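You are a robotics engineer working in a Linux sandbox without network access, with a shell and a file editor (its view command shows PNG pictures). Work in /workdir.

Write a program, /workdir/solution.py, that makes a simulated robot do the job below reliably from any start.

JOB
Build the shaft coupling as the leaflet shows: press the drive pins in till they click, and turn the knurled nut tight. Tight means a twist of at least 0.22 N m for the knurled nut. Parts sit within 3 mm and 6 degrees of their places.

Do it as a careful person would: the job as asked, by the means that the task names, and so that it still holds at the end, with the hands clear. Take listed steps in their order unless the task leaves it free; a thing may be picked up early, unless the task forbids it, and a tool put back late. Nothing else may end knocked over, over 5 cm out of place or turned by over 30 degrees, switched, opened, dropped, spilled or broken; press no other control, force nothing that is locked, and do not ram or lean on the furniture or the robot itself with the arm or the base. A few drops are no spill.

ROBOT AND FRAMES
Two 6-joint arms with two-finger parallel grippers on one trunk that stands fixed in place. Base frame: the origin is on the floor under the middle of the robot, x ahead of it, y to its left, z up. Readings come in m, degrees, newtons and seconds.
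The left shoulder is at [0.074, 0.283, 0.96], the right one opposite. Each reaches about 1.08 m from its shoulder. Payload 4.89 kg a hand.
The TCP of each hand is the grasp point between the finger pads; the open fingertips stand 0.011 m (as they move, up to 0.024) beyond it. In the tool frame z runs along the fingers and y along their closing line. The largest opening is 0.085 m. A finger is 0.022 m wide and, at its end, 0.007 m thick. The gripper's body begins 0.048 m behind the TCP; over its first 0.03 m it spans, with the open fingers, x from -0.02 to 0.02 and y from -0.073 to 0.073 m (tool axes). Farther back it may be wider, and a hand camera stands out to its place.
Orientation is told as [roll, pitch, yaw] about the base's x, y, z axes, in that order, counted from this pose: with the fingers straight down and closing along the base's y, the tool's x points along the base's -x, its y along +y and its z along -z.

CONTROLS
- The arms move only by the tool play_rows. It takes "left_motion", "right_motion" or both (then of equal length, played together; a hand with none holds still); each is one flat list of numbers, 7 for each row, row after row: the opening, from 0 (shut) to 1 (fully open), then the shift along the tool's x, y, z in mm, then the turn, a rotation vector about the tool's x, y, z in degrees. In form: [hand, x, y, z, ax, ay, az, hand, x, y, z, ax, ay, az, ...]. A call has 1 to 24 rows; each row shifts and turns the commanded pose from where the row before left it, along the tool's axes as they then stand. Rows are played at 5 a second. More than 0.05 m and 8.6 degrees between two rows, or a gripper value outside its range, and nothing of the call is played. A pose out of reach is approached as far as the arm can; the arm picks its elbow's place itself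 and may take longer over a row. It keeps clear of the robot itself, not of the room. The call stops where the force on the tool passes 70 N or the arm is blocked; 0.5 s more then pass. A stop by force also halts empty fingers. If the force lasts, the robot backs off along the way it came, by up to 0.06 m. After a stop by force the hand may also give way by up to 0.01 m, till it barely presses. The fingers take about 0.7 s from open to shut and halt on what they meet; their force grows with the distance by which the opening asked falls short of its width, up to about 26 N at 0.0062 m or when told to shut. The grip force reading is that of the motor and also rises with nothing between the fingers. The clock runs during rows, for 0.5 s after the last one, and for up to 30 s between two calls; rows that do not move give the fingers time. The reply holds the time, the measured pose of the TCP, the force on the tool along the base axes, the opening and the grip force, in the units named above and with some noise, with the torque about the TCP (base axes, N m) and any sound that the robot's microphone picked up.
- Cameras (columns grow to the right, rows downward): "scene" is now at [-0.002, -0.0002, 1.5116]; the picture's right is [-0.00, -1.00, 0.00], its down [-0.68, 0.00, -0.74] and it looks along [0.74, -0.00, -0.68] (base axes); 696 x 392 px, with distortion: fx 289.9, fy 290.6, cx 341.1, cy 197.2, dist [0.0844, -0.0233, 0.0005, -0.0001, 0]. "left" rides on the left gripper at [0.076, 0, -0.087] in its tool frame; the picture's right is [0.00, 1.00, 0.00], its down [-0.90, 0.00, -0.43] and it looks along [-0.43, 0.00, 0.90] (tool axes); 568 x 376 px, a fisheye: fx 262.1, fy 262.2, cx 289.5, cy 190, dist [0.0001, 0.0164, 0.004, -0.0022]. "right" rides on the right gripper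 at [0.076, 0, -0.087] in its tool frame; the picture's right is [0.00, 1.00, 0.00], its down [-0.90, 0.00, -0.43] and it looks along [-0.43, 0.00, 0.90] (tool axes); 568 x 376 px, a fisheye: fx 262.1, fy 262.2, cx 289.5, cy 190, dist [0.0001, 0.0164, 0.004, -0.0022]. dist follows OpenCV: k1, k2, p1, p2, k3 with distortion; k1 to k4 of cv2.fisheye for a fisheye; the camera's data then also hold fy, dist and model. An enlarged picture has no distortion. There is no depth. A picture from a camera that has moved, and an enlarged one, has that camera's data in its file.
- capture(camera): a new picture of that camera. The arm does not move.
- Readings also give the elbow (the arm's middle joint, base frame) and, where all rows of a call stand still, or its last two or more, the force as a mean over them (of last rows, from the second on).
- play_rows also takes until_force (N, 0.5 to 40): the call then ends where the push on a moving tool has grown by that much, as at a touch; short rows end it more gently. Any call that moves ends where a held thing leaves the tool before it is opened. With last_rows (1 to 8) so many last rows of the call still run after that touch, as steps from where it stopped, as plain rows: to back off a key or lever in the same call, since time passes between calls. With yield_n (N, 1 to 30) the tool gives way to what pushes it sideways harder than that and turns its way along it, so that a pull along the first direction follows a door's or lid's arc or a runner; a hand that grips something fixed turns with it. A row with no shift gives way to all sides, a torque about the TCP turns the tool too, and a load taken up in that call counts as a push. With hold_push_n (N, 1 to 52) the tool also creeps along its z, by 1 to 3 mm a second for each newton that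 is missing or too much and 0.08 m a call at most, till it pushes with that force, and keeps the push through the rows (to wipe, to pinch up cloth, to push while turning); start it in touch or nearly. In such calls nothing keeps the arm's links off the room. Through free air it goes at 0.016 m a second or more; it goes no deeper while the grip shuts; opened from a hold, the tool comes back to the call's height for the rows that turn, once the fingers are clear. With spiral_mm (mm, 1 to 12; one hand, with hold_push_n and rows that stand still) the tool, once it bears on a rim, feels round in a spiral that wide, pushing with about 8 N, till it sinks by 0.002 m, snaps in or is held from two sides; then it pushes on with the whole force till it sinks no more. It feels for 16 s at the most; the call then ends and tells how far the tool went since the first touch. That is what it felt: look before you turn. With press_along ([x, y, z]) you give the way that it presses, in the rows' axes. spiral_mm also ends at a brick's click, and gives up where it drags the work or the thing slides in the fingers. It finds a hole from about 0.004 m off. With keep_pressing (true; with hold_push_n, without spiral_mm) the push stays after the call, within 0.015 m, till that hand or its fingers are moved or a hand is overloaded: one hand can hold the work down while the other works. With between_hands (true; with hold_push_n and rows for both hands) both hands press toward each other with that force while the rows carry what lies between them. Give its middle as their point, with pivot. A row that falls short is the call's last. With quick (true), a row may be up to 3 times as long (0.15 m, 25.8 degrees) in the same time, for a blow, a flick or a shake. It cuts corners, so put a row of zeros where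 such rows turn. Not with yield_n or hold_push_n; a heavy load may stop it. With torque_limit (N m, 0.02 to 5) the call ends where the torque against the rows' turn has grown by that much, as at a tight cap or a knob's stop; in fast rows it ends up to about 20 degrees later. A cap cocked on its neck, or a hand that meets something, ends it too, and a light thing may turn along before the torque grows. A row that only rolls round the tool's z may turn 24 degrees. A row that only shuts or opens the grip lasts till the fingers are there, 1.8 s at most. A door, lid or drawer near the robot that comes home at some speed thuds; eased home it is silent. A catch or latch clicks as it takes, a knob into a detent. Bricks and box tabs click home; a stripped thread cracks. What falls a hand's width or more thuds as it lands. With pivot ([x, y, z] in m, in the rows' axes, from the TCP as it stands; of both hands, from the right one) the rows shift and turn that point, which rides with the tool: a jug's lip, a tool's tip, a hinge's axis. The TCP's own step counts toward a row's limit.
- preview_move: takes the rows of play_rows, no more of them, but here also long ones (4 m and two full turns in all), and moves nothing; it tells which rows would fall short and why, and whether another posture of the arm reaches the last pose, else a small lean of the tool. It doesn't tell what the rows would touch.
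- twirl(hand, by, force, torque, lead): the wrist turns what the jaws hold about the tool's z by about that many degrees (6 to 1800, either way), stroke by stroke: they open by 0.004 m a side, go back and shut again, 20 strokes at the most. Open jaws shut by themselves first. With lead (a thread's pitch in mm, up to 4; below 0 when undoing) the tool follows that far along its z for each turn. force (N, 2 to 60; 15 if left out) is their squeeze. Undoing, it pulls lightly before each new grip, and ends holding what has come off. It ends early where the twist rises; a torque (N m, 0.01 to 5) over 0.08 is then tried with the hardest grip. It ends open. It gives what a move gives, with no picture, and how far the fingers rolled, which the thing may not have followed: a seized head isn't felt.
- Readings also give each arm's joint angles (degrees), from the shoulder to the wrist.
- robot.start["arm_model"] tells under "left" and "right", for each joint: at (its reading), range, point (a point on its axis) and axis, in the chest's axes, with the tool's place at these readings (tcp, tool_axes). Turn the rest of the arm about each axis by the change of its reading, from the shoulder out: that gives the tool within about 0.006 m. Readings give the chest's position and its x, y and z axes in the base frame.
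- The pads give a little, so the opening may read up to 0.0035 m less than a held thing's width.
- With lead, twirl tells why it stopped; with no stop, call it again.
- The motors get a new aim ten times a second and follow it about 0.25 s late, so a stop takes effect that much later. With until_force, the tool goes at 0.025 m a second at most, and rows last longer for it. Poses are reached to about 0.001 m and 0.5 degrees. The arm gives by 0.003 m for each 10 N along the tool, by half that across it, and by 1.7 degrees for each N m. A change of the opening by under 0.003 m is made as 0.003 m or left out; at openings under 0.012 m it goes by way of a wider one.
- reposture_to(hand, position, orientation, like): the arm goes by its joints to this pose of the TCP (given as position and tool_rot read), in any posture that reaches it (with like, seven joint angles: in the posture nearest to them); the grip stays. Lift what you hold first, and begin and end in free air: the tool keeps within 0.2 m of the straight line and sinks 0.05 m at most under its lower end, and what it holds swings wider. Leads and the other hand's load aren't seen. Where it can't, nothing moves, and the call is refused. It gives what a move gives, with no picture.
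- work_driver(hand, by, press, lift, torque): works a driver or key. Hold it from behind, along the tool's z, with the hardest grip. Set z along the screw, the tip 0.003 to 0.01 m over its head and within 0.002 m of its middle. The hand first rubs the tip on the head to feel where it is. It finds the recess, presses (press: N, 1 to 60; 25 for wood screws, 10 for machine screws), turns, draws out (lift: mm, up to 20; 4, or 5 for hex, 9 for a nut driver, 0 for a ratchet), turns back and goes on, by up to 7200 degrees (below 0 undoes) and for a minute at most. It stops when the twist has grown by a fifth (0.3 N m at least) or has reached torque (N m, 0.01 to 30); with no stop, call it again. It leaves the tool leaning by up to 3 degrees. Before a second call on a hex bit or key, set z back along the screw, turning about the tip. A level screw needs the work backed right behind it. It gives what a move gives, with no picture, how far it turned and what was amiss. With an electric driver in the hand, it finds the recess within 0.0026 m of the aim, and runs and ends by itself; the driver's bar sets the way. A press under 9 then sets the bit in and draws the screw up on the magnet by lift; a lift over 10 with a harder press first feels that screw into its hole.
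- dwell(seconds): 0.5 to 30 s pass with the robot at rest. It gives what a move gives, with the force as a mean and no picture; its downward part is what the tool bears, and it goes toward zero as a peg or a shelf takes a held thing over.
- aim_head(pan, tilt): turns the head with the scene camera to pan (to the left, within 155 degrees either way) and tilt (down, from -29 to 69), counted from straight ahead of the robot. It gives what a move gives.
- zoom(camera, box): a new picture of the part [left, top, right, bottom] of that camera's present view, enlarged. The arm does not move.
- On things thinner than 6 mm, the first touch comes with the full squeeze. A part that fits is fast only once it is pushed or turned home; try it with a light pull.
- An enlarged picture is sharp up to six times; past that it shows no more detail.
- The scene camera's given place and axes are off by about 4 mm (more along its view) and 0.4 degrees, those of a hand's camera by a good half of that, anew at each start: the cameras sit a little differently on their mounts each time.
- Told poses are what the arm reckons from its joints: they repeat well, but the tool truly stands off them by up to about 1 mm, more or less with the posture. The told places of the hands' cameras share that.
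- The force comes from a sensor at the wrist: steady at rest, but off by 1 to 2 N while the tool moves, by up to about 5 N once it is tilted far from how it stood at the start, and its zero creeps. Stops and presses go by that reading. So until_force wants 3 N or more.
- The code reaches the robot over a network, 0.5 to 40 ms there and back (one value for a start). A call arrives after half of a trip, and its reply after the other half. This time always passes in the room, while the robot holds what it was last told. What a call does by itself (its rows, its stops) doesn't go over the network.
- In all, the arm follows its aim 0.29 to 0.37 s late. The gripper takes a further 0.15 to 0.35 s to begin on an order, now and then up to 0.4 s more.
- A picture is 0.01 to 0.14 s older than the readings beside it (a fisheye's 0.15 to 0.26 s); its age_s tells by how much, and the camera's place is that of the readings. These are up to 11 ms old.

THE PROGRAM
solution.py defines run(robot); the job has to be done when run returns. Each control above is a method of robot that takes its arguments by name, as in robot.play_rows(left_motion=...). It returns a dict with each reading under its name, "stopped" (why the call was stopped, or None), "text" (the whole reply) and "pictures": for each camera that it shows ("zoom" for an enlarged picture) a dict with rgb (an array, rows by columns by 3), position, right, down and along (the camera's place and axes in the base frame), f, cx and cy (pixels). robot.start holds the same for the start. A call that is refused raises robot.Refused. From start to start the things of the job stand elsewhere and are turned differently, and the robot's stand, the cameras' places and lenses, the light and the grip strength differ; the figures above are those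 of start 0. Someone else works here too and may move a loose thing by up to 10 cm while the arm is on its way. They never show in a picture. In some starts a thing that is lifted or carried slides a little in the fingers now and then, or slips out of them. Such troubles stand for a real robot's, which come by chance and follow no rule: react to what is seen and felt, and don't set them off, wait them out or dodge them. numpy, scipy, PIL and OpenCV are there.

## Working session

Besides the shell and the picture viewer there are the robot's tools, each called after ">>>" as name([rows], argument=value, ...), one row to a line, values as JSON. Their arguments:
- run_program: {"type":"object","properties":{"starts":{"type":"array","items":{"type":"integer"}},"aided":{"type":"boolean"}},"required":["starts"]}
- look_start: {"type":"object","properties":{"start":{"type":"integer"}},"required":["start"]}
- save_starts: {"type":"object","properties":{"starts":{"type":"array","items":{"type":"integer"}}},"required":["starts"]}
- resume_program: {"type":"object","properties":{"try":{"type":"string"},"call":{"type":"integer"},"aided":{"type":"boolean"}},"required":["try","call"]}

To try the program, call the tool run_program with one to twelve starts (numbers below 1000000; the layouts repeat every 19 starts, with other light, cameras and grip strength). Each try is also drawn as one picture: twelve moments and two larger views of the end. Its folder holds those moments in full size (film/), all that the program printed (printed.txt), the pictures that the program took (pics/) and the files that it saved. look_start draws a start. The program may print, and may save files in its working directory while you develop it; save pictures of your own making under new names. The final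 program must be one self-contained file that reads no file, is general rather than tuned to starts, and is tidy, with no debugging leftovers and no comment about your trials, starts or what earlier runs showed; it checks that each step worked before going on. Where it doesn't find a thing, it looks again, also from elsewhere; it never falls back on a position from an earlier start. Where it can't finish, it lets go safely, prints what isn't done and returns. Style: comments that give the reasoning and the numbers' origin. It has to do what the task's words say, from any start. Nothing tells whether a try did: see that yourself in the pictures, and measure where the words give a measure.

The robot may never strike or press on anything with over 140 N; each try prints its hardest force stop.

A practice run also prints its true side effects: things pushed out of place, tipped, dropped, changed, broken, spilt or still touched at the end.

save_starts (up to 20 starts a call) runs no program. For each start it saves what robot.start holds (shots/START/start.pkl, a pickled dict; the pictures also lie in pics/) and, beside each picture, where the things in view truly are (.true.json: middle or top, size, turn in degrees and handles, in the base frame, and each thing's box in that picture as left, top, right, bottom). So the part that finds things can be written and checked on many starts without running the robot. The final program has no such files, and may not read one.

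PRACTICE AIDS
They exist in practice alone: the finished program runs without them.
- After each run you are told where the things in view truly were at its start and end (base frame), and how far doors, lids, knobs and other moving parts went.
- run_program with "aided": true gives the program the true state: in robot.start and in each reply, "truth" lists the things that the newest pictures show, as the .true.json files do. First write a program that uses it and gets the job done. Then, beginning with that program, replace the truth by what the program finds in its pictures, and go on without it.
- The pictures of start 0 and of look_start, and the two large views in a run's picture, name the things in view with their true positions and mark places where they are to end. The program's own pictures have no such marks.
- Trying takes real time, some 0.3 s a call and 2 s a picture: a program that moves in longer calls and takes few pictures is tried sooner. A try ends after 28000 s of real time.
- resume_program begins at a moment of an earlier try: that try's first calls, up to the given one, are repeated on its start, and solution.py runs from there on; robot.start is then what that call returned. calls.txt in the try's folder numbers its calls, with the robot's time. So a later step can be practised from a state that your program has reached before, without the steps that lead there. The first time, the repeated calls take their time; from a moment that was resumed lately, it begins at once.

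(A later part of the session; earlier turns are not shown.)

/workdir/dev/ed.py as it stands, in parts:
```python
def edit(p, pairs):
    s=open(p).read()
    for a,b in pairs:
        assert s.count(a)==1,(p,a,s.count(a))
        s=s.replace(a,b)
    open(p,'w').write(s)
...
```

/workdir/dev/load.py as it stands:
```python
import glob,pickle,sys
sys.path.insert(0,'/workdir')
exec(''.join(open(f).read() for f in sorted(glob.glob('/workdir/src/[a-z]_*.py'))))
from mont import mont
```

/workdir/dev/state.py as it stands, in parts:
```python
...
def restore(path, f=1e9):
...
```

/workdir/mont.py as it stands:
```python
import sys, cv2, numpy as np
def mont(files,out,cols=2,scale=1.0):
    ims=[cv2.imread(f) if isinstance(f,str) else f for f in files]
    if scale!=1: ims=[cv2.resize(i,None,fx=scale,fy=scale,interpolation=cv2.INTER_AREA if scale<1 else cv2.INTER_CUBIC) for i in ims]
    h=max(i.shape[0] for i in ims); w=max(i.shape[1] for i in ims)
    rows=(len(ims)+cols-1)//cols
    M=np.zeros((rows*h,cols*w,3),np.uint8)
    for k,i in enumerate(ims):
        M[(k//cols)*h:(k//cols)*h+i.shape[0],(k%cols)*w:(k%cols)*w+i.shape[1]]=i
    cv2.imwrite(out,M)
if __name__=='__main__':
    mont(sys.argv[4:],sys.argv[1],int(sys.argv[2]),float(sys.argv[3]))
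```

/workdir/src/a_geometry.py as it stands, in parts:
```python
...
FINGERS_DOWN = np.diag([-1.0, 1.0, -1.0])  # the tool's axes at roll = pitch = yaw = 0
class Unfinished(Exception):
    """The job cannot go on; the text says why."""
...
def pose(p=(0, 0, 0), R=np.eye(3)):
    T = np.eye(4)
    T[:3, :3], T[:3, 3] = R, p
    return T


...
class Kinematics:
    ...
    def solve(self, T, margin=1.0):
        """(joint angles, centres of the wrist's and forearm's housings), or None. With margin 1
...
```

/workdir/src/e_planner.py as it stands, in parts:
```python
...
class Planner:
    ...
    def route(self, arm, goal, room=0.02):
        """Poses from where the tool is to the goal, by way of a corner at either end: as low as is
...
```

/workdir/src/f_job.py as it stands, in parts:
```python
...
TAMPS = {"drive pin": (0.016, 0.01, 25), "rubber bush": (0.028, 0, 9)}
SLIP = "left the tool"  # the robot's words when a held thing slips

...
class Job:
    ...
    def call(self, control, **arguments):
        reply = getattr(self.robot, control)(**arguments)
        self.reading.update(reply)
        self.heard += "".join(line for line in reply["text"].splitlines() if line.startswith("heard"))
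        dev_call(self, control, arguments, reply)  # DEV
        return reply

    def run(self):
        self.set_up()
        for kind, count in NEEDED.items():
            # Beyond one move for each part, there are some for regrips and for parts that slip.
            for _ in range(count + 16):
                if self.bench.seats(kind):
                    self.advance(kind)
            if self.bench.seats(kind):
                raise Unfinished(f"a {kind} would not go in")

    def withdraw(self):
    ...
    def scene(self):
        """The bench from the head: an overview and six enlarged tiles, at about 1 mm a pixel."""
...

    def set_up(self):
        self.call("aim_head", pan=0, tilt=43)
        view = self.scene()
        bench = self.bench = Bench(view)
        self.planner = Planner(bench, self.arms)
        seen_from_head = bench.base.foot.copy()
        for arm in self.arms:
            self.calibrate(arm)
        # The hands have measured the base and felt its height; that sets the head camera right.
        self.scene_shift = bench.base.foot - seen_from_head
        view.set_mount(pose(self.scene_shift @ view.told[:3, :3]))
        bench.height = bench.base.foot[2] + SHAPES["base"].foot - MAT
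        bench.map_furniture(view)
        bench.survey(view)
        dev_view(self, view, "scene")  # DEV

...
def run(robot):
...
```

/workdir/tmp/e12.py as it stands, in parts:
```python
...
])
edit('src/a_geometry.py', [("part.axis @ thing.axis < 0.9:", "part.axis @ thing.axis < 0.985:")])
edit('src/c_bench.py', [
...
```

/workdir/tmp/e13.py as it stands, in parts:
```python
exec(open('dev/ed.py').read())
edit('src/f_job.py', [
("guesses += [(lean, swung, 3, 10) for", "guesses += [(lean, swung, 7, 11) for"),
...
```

View /workdir/tmp/m.png

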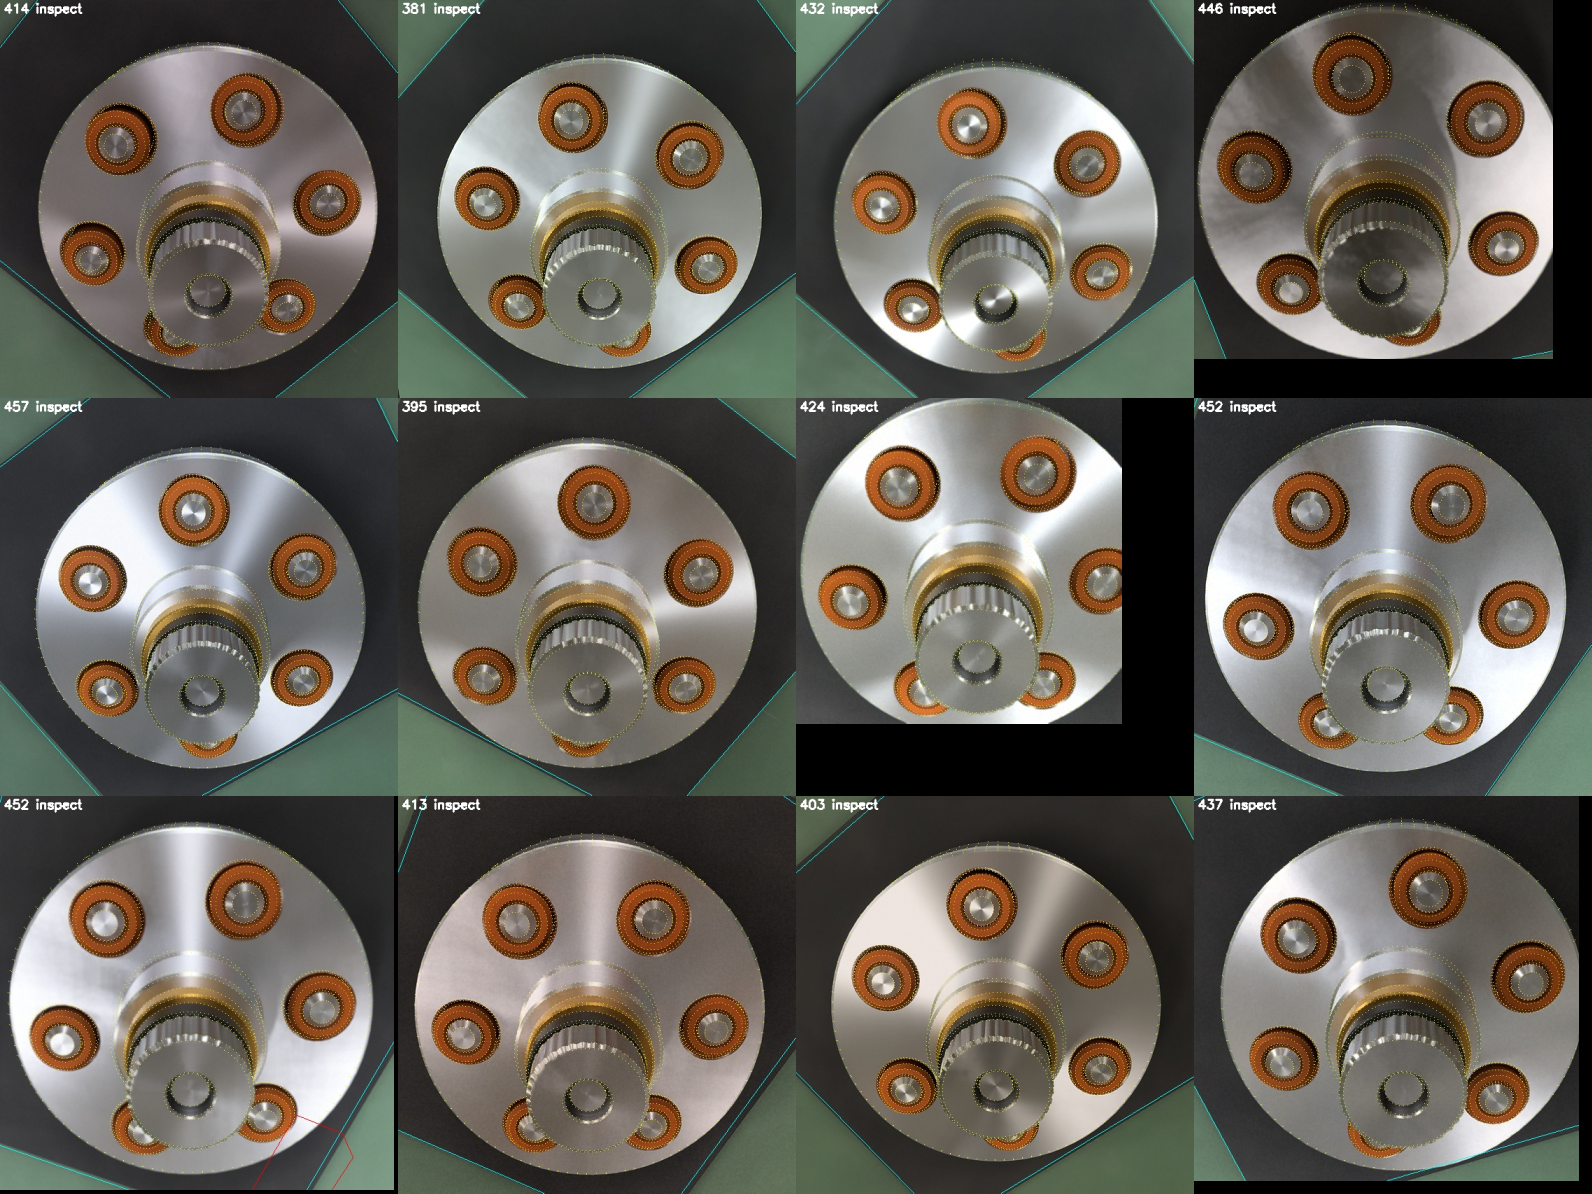

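View /workdir/runs/024_start307/film.png

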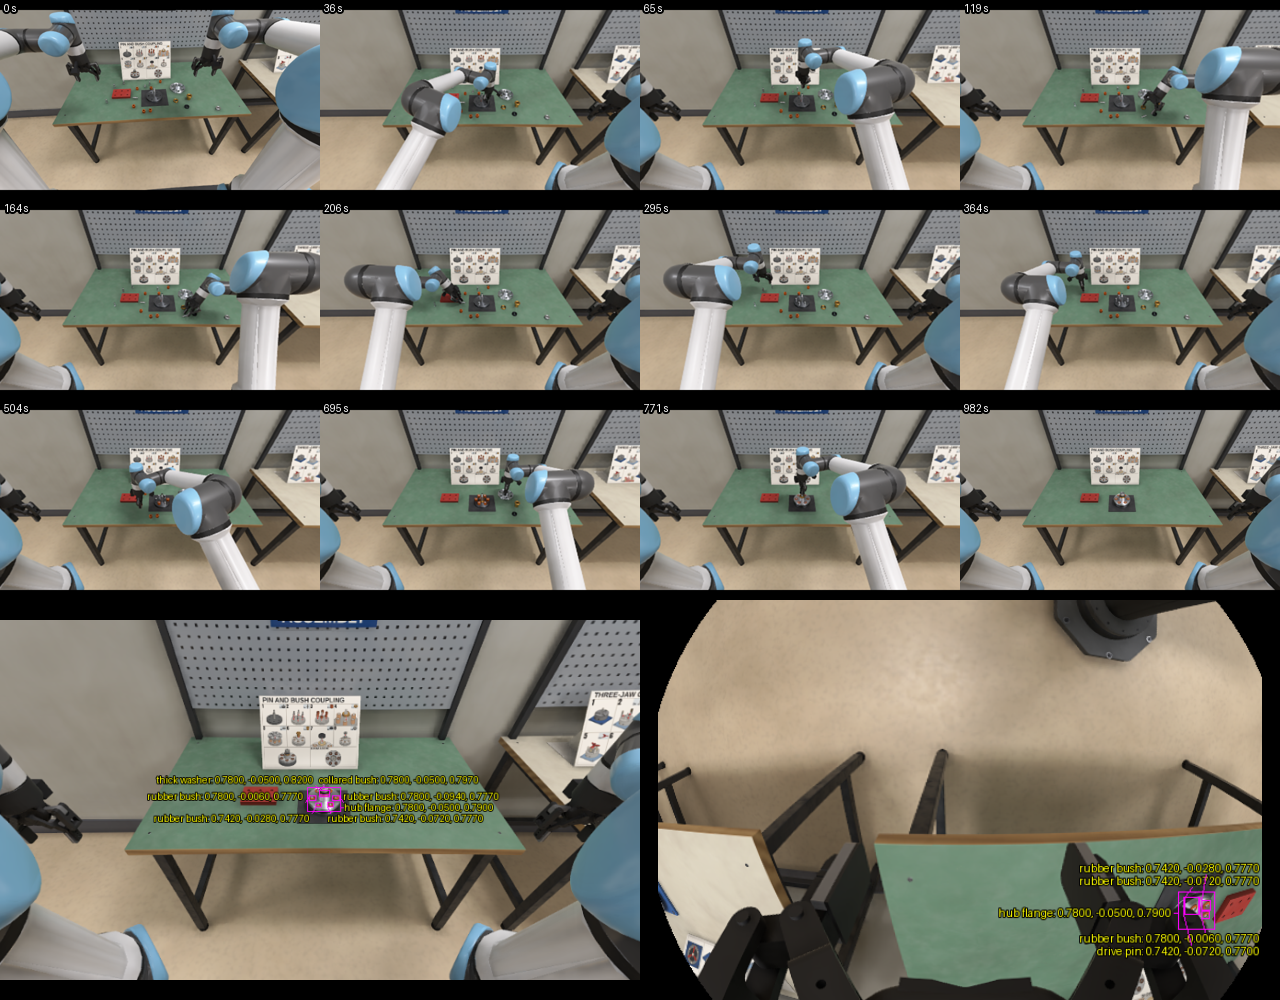

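```bash
cd /workdir; sed -n '/^\[150 /,/^\[200 /p' runs/024_start305/log.txt | cut -c1-150 | head -32; echo; sed -n '/^\[222 /,/^\[300 /p' runs/024_start308/log.txt | cut -c1-150 | head -44; python3 mont.py tmp/m.png 5 0.55 runs/024_start305/v01[5-8]*.jpg runs/024_start308/v02[2-7]*.jpg; tail -5 runs/024_start310/calls.txt | cut -c1-200
```

```text
[150 272s] coupling 0.69 [-0.   -0.05 -0.12] [ 0.    0.   -0.02]
[150 272s] inspect 0.73 [ 0.1  0.  -0.1]
[150 272s] == rubber bush left tilt 20 cost 2.7 [0.952 0.044 0.751] 
[152 277s] sight known 0.94 [0.953 0.044 0.75 ] [0. 0. 1.]
[152 277s] seen [ 1.  -0.1 -0.3] 
[159 288s] force 0.1
[159 288s] gripped 0.0205 0.1 [0.4 0.2 1. ] [-0.1  0.2  0.2]
[162 295s] held not seen 0.25
[162 295s] LOST at [0.74  0.022 0.835]
[167 304s] around [0, 5, 1, 1, 1, 1, 1] [] strange []
[177 312s] stock 0.44 0.44 [0.0003 0.0001 0.    ] [ 0.   0.  60.6]
[177 312s] scene [0, 6, 1, 1, 1, 1, 1] [] strange []
[177 312s] == rubber bush left tilt 10 cost 2.7 [0.94  0.097 0.751] 
[180 333s] sight known 0.94 [0.941 0.095 0.751] [0. 0. 1.]
[180 333s] seen [ 1.  -1.4 -0.1] 
[187 344s] force 0.9
[187 344s] gripped 0.0205 1.1 [-0.8 -0.7 -0.5] [0.  0.4 0.1]
[190 351s] held 0.89 [ 0.1 -0.1  0.4] [ 0.2 -0.1 -0. ]
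[191 351s] coupling 0.65 [ 0.17 -0.38  0.13] [ 0.    0.   -0.01]
[193 356s] lowered False left -1.5 short 0.0 miss [-0.4 -0.4] [-0.1  0.3  0.2] 
[197 361s] coupling 0.64 [-0.02  0.18 -0.01] [ 0.    0.   -0.01]
[197 361s] inspect 0.93 [-0.3 -0.2  0.2]
[197 361s] == rubber bush left tilt 0 cost 0.8 [0.721 0.395 0.751] 
[199 366s] sight known 0.88 [0.726 0.395 0.75 ] [0. 0. 1.]
[199 366s] seen [ 5.2 -0.6 -0.3] 
[202 374s]    * play_rows stopped in row 1 (left hand): the held thing left the tool; the commanded pose is now the measured one [] []
[207 379s] force 2.5
[214 388s] force 2.4
[217 393s]    * play_rows stopped in row 1 (left hand): the held thing left the tool; the commanded pose is now the measured one [] []
[219 395s] gripped 0.0208 2.9 [-0.1  0.2  1. ] [-0.4  0.2  0.4]
[222 402s] held 0.82 [-1.  -0.3  1.1] [-0.1 -0.3  0. ]
[223 402s] coupling 0.74 [-0.14  0.01  0.03] [ 0.    0.   -0.01]

[222 410s] coupling 0.81 [ 0.01  0.13 -0.01] [ 0.    0.   -0.01]
[222 410s] inspect 0.96 [0.5 0.  0.2]
[222 410s] == rubber bush left tilt 0 cost 0.7 [0.62  0.192 0.75 ] 
[224 415s] sight known 0.92 [0.619 0.192 0.751] [0. 0. 1.]
[224 415s] seen [-0.6 -0.5  0.2] 
[230 424s] force 0.0
[230 424s] gripped 0.0201 0.0 [-0.1 -0.1 -1.2] [ 0.1 -0.8 -0.1]
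[233 431s] held not seen 0.25
[233 431s] LOST at [ 0.782 -0.042  0.832]
[238 441s] around [0, 2, 1, 1, 1, 1, 1] [] strange []
[248 449s] stock 0.66 0.66 [-0.0012 -0.0008  0.    ] [ 0.   0.  -0.3]
[248 449s] scene [0, 3, 1, 1, 1, 1, 1] [] strange []
[248 449s] == rubber bush left tilt 0 cost 1.3 [0.681 0.2   0.75 ] 
[250 469s] sight known 0.91 [0.68  0.2   0.751] [0. 0. 1.]
[250 469s] seen [-0.8 -0.3  0.1] 
[257 480s] force 1.7
[257 480s] gripped 0.0205 1.3 [ 0.7  0.3 -0.2] [ 0.5 -1.   0.3]
[259 487s]    * play_rows  ['heard: thud'] []
[260 487s] held not seen 0.25
[260 487s] LOST at [ 0.781 -0.044  0.835]
[266 498s] around [0, 2, 1, 1, 1, 1, 1] [] strange []
[276 506s] stock 0.66 0.66 [-0.0012 -0.0008  0.    ] [ 0.   0.  -0.3]
[276 506s] scene [0, 3, 1, 1, 1, 1, 1] [] strange []
[276 506s] == rubber bush left tilt 0 cost 1.3 [0.681 0.202 0.75 ] 
[278 529s] sight known 0.91 [0.68  0.201 0.751] [0. 0. 1.]
[278 529s] seen [-0.9 -0.5  0.2] 
[284 539s] force 1.2
[284 539s] gripped 0.0201 0.9 [ 0.8 -0.3 -0.2] [-0.1 -0.8  0. ]
[287 547s] held 0.86 [ 0.  -0.  -1.5] [0.1 0.9 0. ]
[288 547s] coupling 0.79 [-0.55  0.13  0.29] [0.   0.   0.03]
[290 552s] lowered False left -0.5 short 0.0 miss [-0.1  0.2] [-0.4 -0.3  2.2] 
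[294 557s] coupling 0.83 [-0.01 -0.53 -0.17] [0. 0. 0.]
[294 557s] inspect 0.97 [ 0.4  0.  -0.1]
[294 557s] == rubber bush left tilt 0 cost 1.5 [0.906 0.137 0.75 ] 
[296 562s] sight known 0.91 [0.907 0.138 0.751] [0. 0. 1.]
[296 562s] seen [0.4 1.2 0.4] 
[303 574s] force 1.1
[303 574s] gripped 0.0205 1.0 [ 0.2 -0.1 -0.3] [ 0.5 -1.   0.7]
[306 580s] held 0.86 [ 0.   0.2 -0.3] [0. 0. 0.]
[307 580s] coupling 0.84 [-0.    0.67 -0.12] [0.   0.   0.04]
[309 585s] lowered False left 0.0 short 0.0 miss [ 0.4 -0.2] [-0.1 -0.4  1.7] 
[313 590s] coupling 0.85 [-0.04 -0.15 -0.15] [ 0.    0.   -0.05]
[313 590s] inspect 0.97 [ 0.3 -0.2 -0.3]
[313 590s] == rubber bush left tilt 0 cost 1.1 [ 0.638 -0.046  0.75 ] 
402 900.3 s play_rows
403 900.3 s zoom
404 902.7 s play_rows
405 908.3 s play_rows
406 910.1 s play_rows
```

View /workdir/tmp/m.png

```text
read_image /workdir/tmp/m.png failed: ret.returncode=1, ret.stderr=b'convert: the picture is 6095x2732 pixels; each side may be at most 4096\n'
```

```bash
cd /workdir; cat > tmp/t1.py <<'EOF'
exec(open('dev/state.py').read())
job,v=restore('runs/024_start310/s0403_inspect.pkl')
arm=job.arms[0]; print(arm.T[:3,3],arm.joints,arm.kinematics.limits.T, arm.kinematics.solve(arm.T,0))
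goal = pose([0.42, 0.56 * arm.kinematics.side, 1.0], FINGERS_DOWN)
for T in job.planner.route(arm,goal)[:8]: 
    s=arm.kinematics.solve(T,0); print(T[:3,3].round(3), s and s[0].round(1))
EOF
python3 tmp/t1.py; tail -12 runs/024_start310/log.txt | cut -c1-200; grep -h "short by" runs/02*/log.txt | cut -c1-170 | head; grep -c "short by" runs/02[0-4]*/log.txt | grep -v ":0"
```

```text
[0.8794 0.049  0.9039] [15.9, 70.1, 0.0, 13.9, 84.1, 90.6, -20.3] [[-170.  -95.    2.  -66. -170. -175.]
 [ 170.  112.  164.  273.  170.  175.]] (array([ 15.9475969 ,  70.0196404 ,  14.05420111,  84.18772534,  90.59752036, -20.25352054]), array([[0.87824403, 0.0467054 , 1.1459062 ],
       [0.78210249, 0.0741784 , 1.14570746],
       [0.79954953, 0.13523416, 1.14570746],
       [0.81699657, 0.19628993, 1.14570746],
       [0.72325944, 0.22307586, 1.13558795],
       [0.6295223 , 0.2498618 , 1.12546843],
       [0.53578516, 0.27664773, 1.11534892],
       [0.44204802, 0.30343367, 1.10522941]]))
[0.879 0.049 0.904] [ 15.9  70.   14.1  84.2  90.6 -20.3]
[0.863 0.067 0.907] [ 15.1  61.9  29.8  91.8  90.6 -19.8]
[0.847 0.085 0.911] [ 14.2  56.5  39.7  96.3  90.6 -19.4]
[0.83  0.104 0.914] [ 13.2  52.   47.6  99.7  90.5 -19.1]
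[0.814 0.122 0.918] [ 12.2  48.1  54.3 102.6  90.5 -18.8]
[0.797 0.14  0.921] [ 11.1  44.5  60.3 104.9  90.5 -18.6]
[0.781 0.158 0.924] [ 10.   41.2  65.7 107.   90.5 -18.4]
[0.765 0.177 0.928] [  8.8  38.   70.7 108.8  90.4 -18.3]
[383 704s] sight known 0.69 [0.76  0.221 0.749] [0. 0. 1.]
[383 704s] seen [-0.   1.1  0.4] 
[389 713s] gripped 0.034 31.8 [-0.5  0.1  0.3] [0.5 1.  0.7]
[392 718s] held 0.68 [-0.4 -0.3  0.8] [ 0.1 -0.  -0. ]
[393 718s] coupling 0.87 [-0.21 -1.46 -1.32] [0.   0.   0.13]
[397 725s] lowered True left 11.1 short 0.0 miss [-0.1  0.3] [1.1 0.  0.5] 
[398 791s] twirl 1010.0 None
[399 859s] twirl 900.0 None
[400 897s] twirl 277.0 the twist at the wrist rose to the torque asked for
[403 900s] coupling 0.88 [ 0.14 -0.05 -0.1 ] [ 0.    0.   -0.04]
[403 900s] inspect 0.59 [-0.3  0.3  0.2]
[404 903s]    * play_rows  [] ['nd (1 is at the shoulder); short by 0.013 m and 0.0 degrees)']
[404 903s]    * play_rows  [] ['nd (1 is at the shoulder); short by 0.013 m and 0.0 degrees)']
runs/024_start310/log.txt:1
```

```bash
cd /workdir; cat > tmp/e14.py <<'EOF'
exec(open('dev/ed.py').read())
edit('src/f_job.py', [
("""    def run(self):
        self.set_up()
""", """    def run(self):
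        for pan, tilt in HEAD_AIMS:
            try:
                self.set_up(pan, tilt)
                break
            except Unfinished as why:
                print("Looking again:", why)
        else:
            raise Unfinished("the work place could not be made out")
"""),
("""    def set_up(self):
        self.call("aim_head", pan=0, tilt=43)
        view = self.scene()
""", """    def set_up(self, pan, tilt):
        \"\"\"Maps the bench from the head, and brings all three cameras to agree on where the base is.\"\"\"
        self.call("aim_head", pan=pan, tilt=tilt)
        self.scene_shift = np.zeros(3)
        view = self.scene()
"""),
("""SLIP = "left the tool\"""", """# (pan, tilt) of the head. The first has the middle of the arms' reach in the middle of the picture.
HEAD_AIMS = (0, 43), (6, 38), (-6, 48)
SLIP = "left the tool\""""),
])
s=open('src/a_geometry.py').read()
open('src/a_geometry.py','w').write('''"""Builds the pin and bush coupling in the leaflet's order: six drive pins, six rubber bushes, the
spacer ring, the hub flange, the collared bush, the thick washer and the knurled nut.

All parts are turned parts, so each is known by its profile and is found by laying that profile's edges
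on a picture's. The head's camera maps the bench. A hand's camera then measures each part three times:
before it is gripped, in the fingers just over its seat, and on its seat. A part that is not where it
should be at any of these looks is searched for and taken again.

Lengths are in metres and angles in degrees, unless a comment says mm. Poses are 4 x 4 matrices in the
robot's base frame.
"""

'''+s)
EOF
python3 tmp/e14.py; cat > final.sh <<'EOF'
#!/bin/bash
# builds the final solution.py: the sources without the lines that serve development
cd /workdir; cat src/[a-z]_*.py | grep -v '# DEV$' > solution.py; python3 -m py_compile solution.py
EOF
chmod +x final.sh; ./final.sh; wc solution.py; awk 'length>120 {print FILENAME": "FNR": "length}' solution.py; grep -n "dbg\|DEBUG\|dev_\|DEV" solution.py; ./build.sh dev/debug.py
```

```text
  2011  13562 105826 solution.py
solution.py: 158: 123
solution.py: 847: 121
solution.py: 971: 121
solution.py: 1200: 134
solution.py: 1332: 121
solution.py: 1337: 126
solution.py: 1790: 124
```

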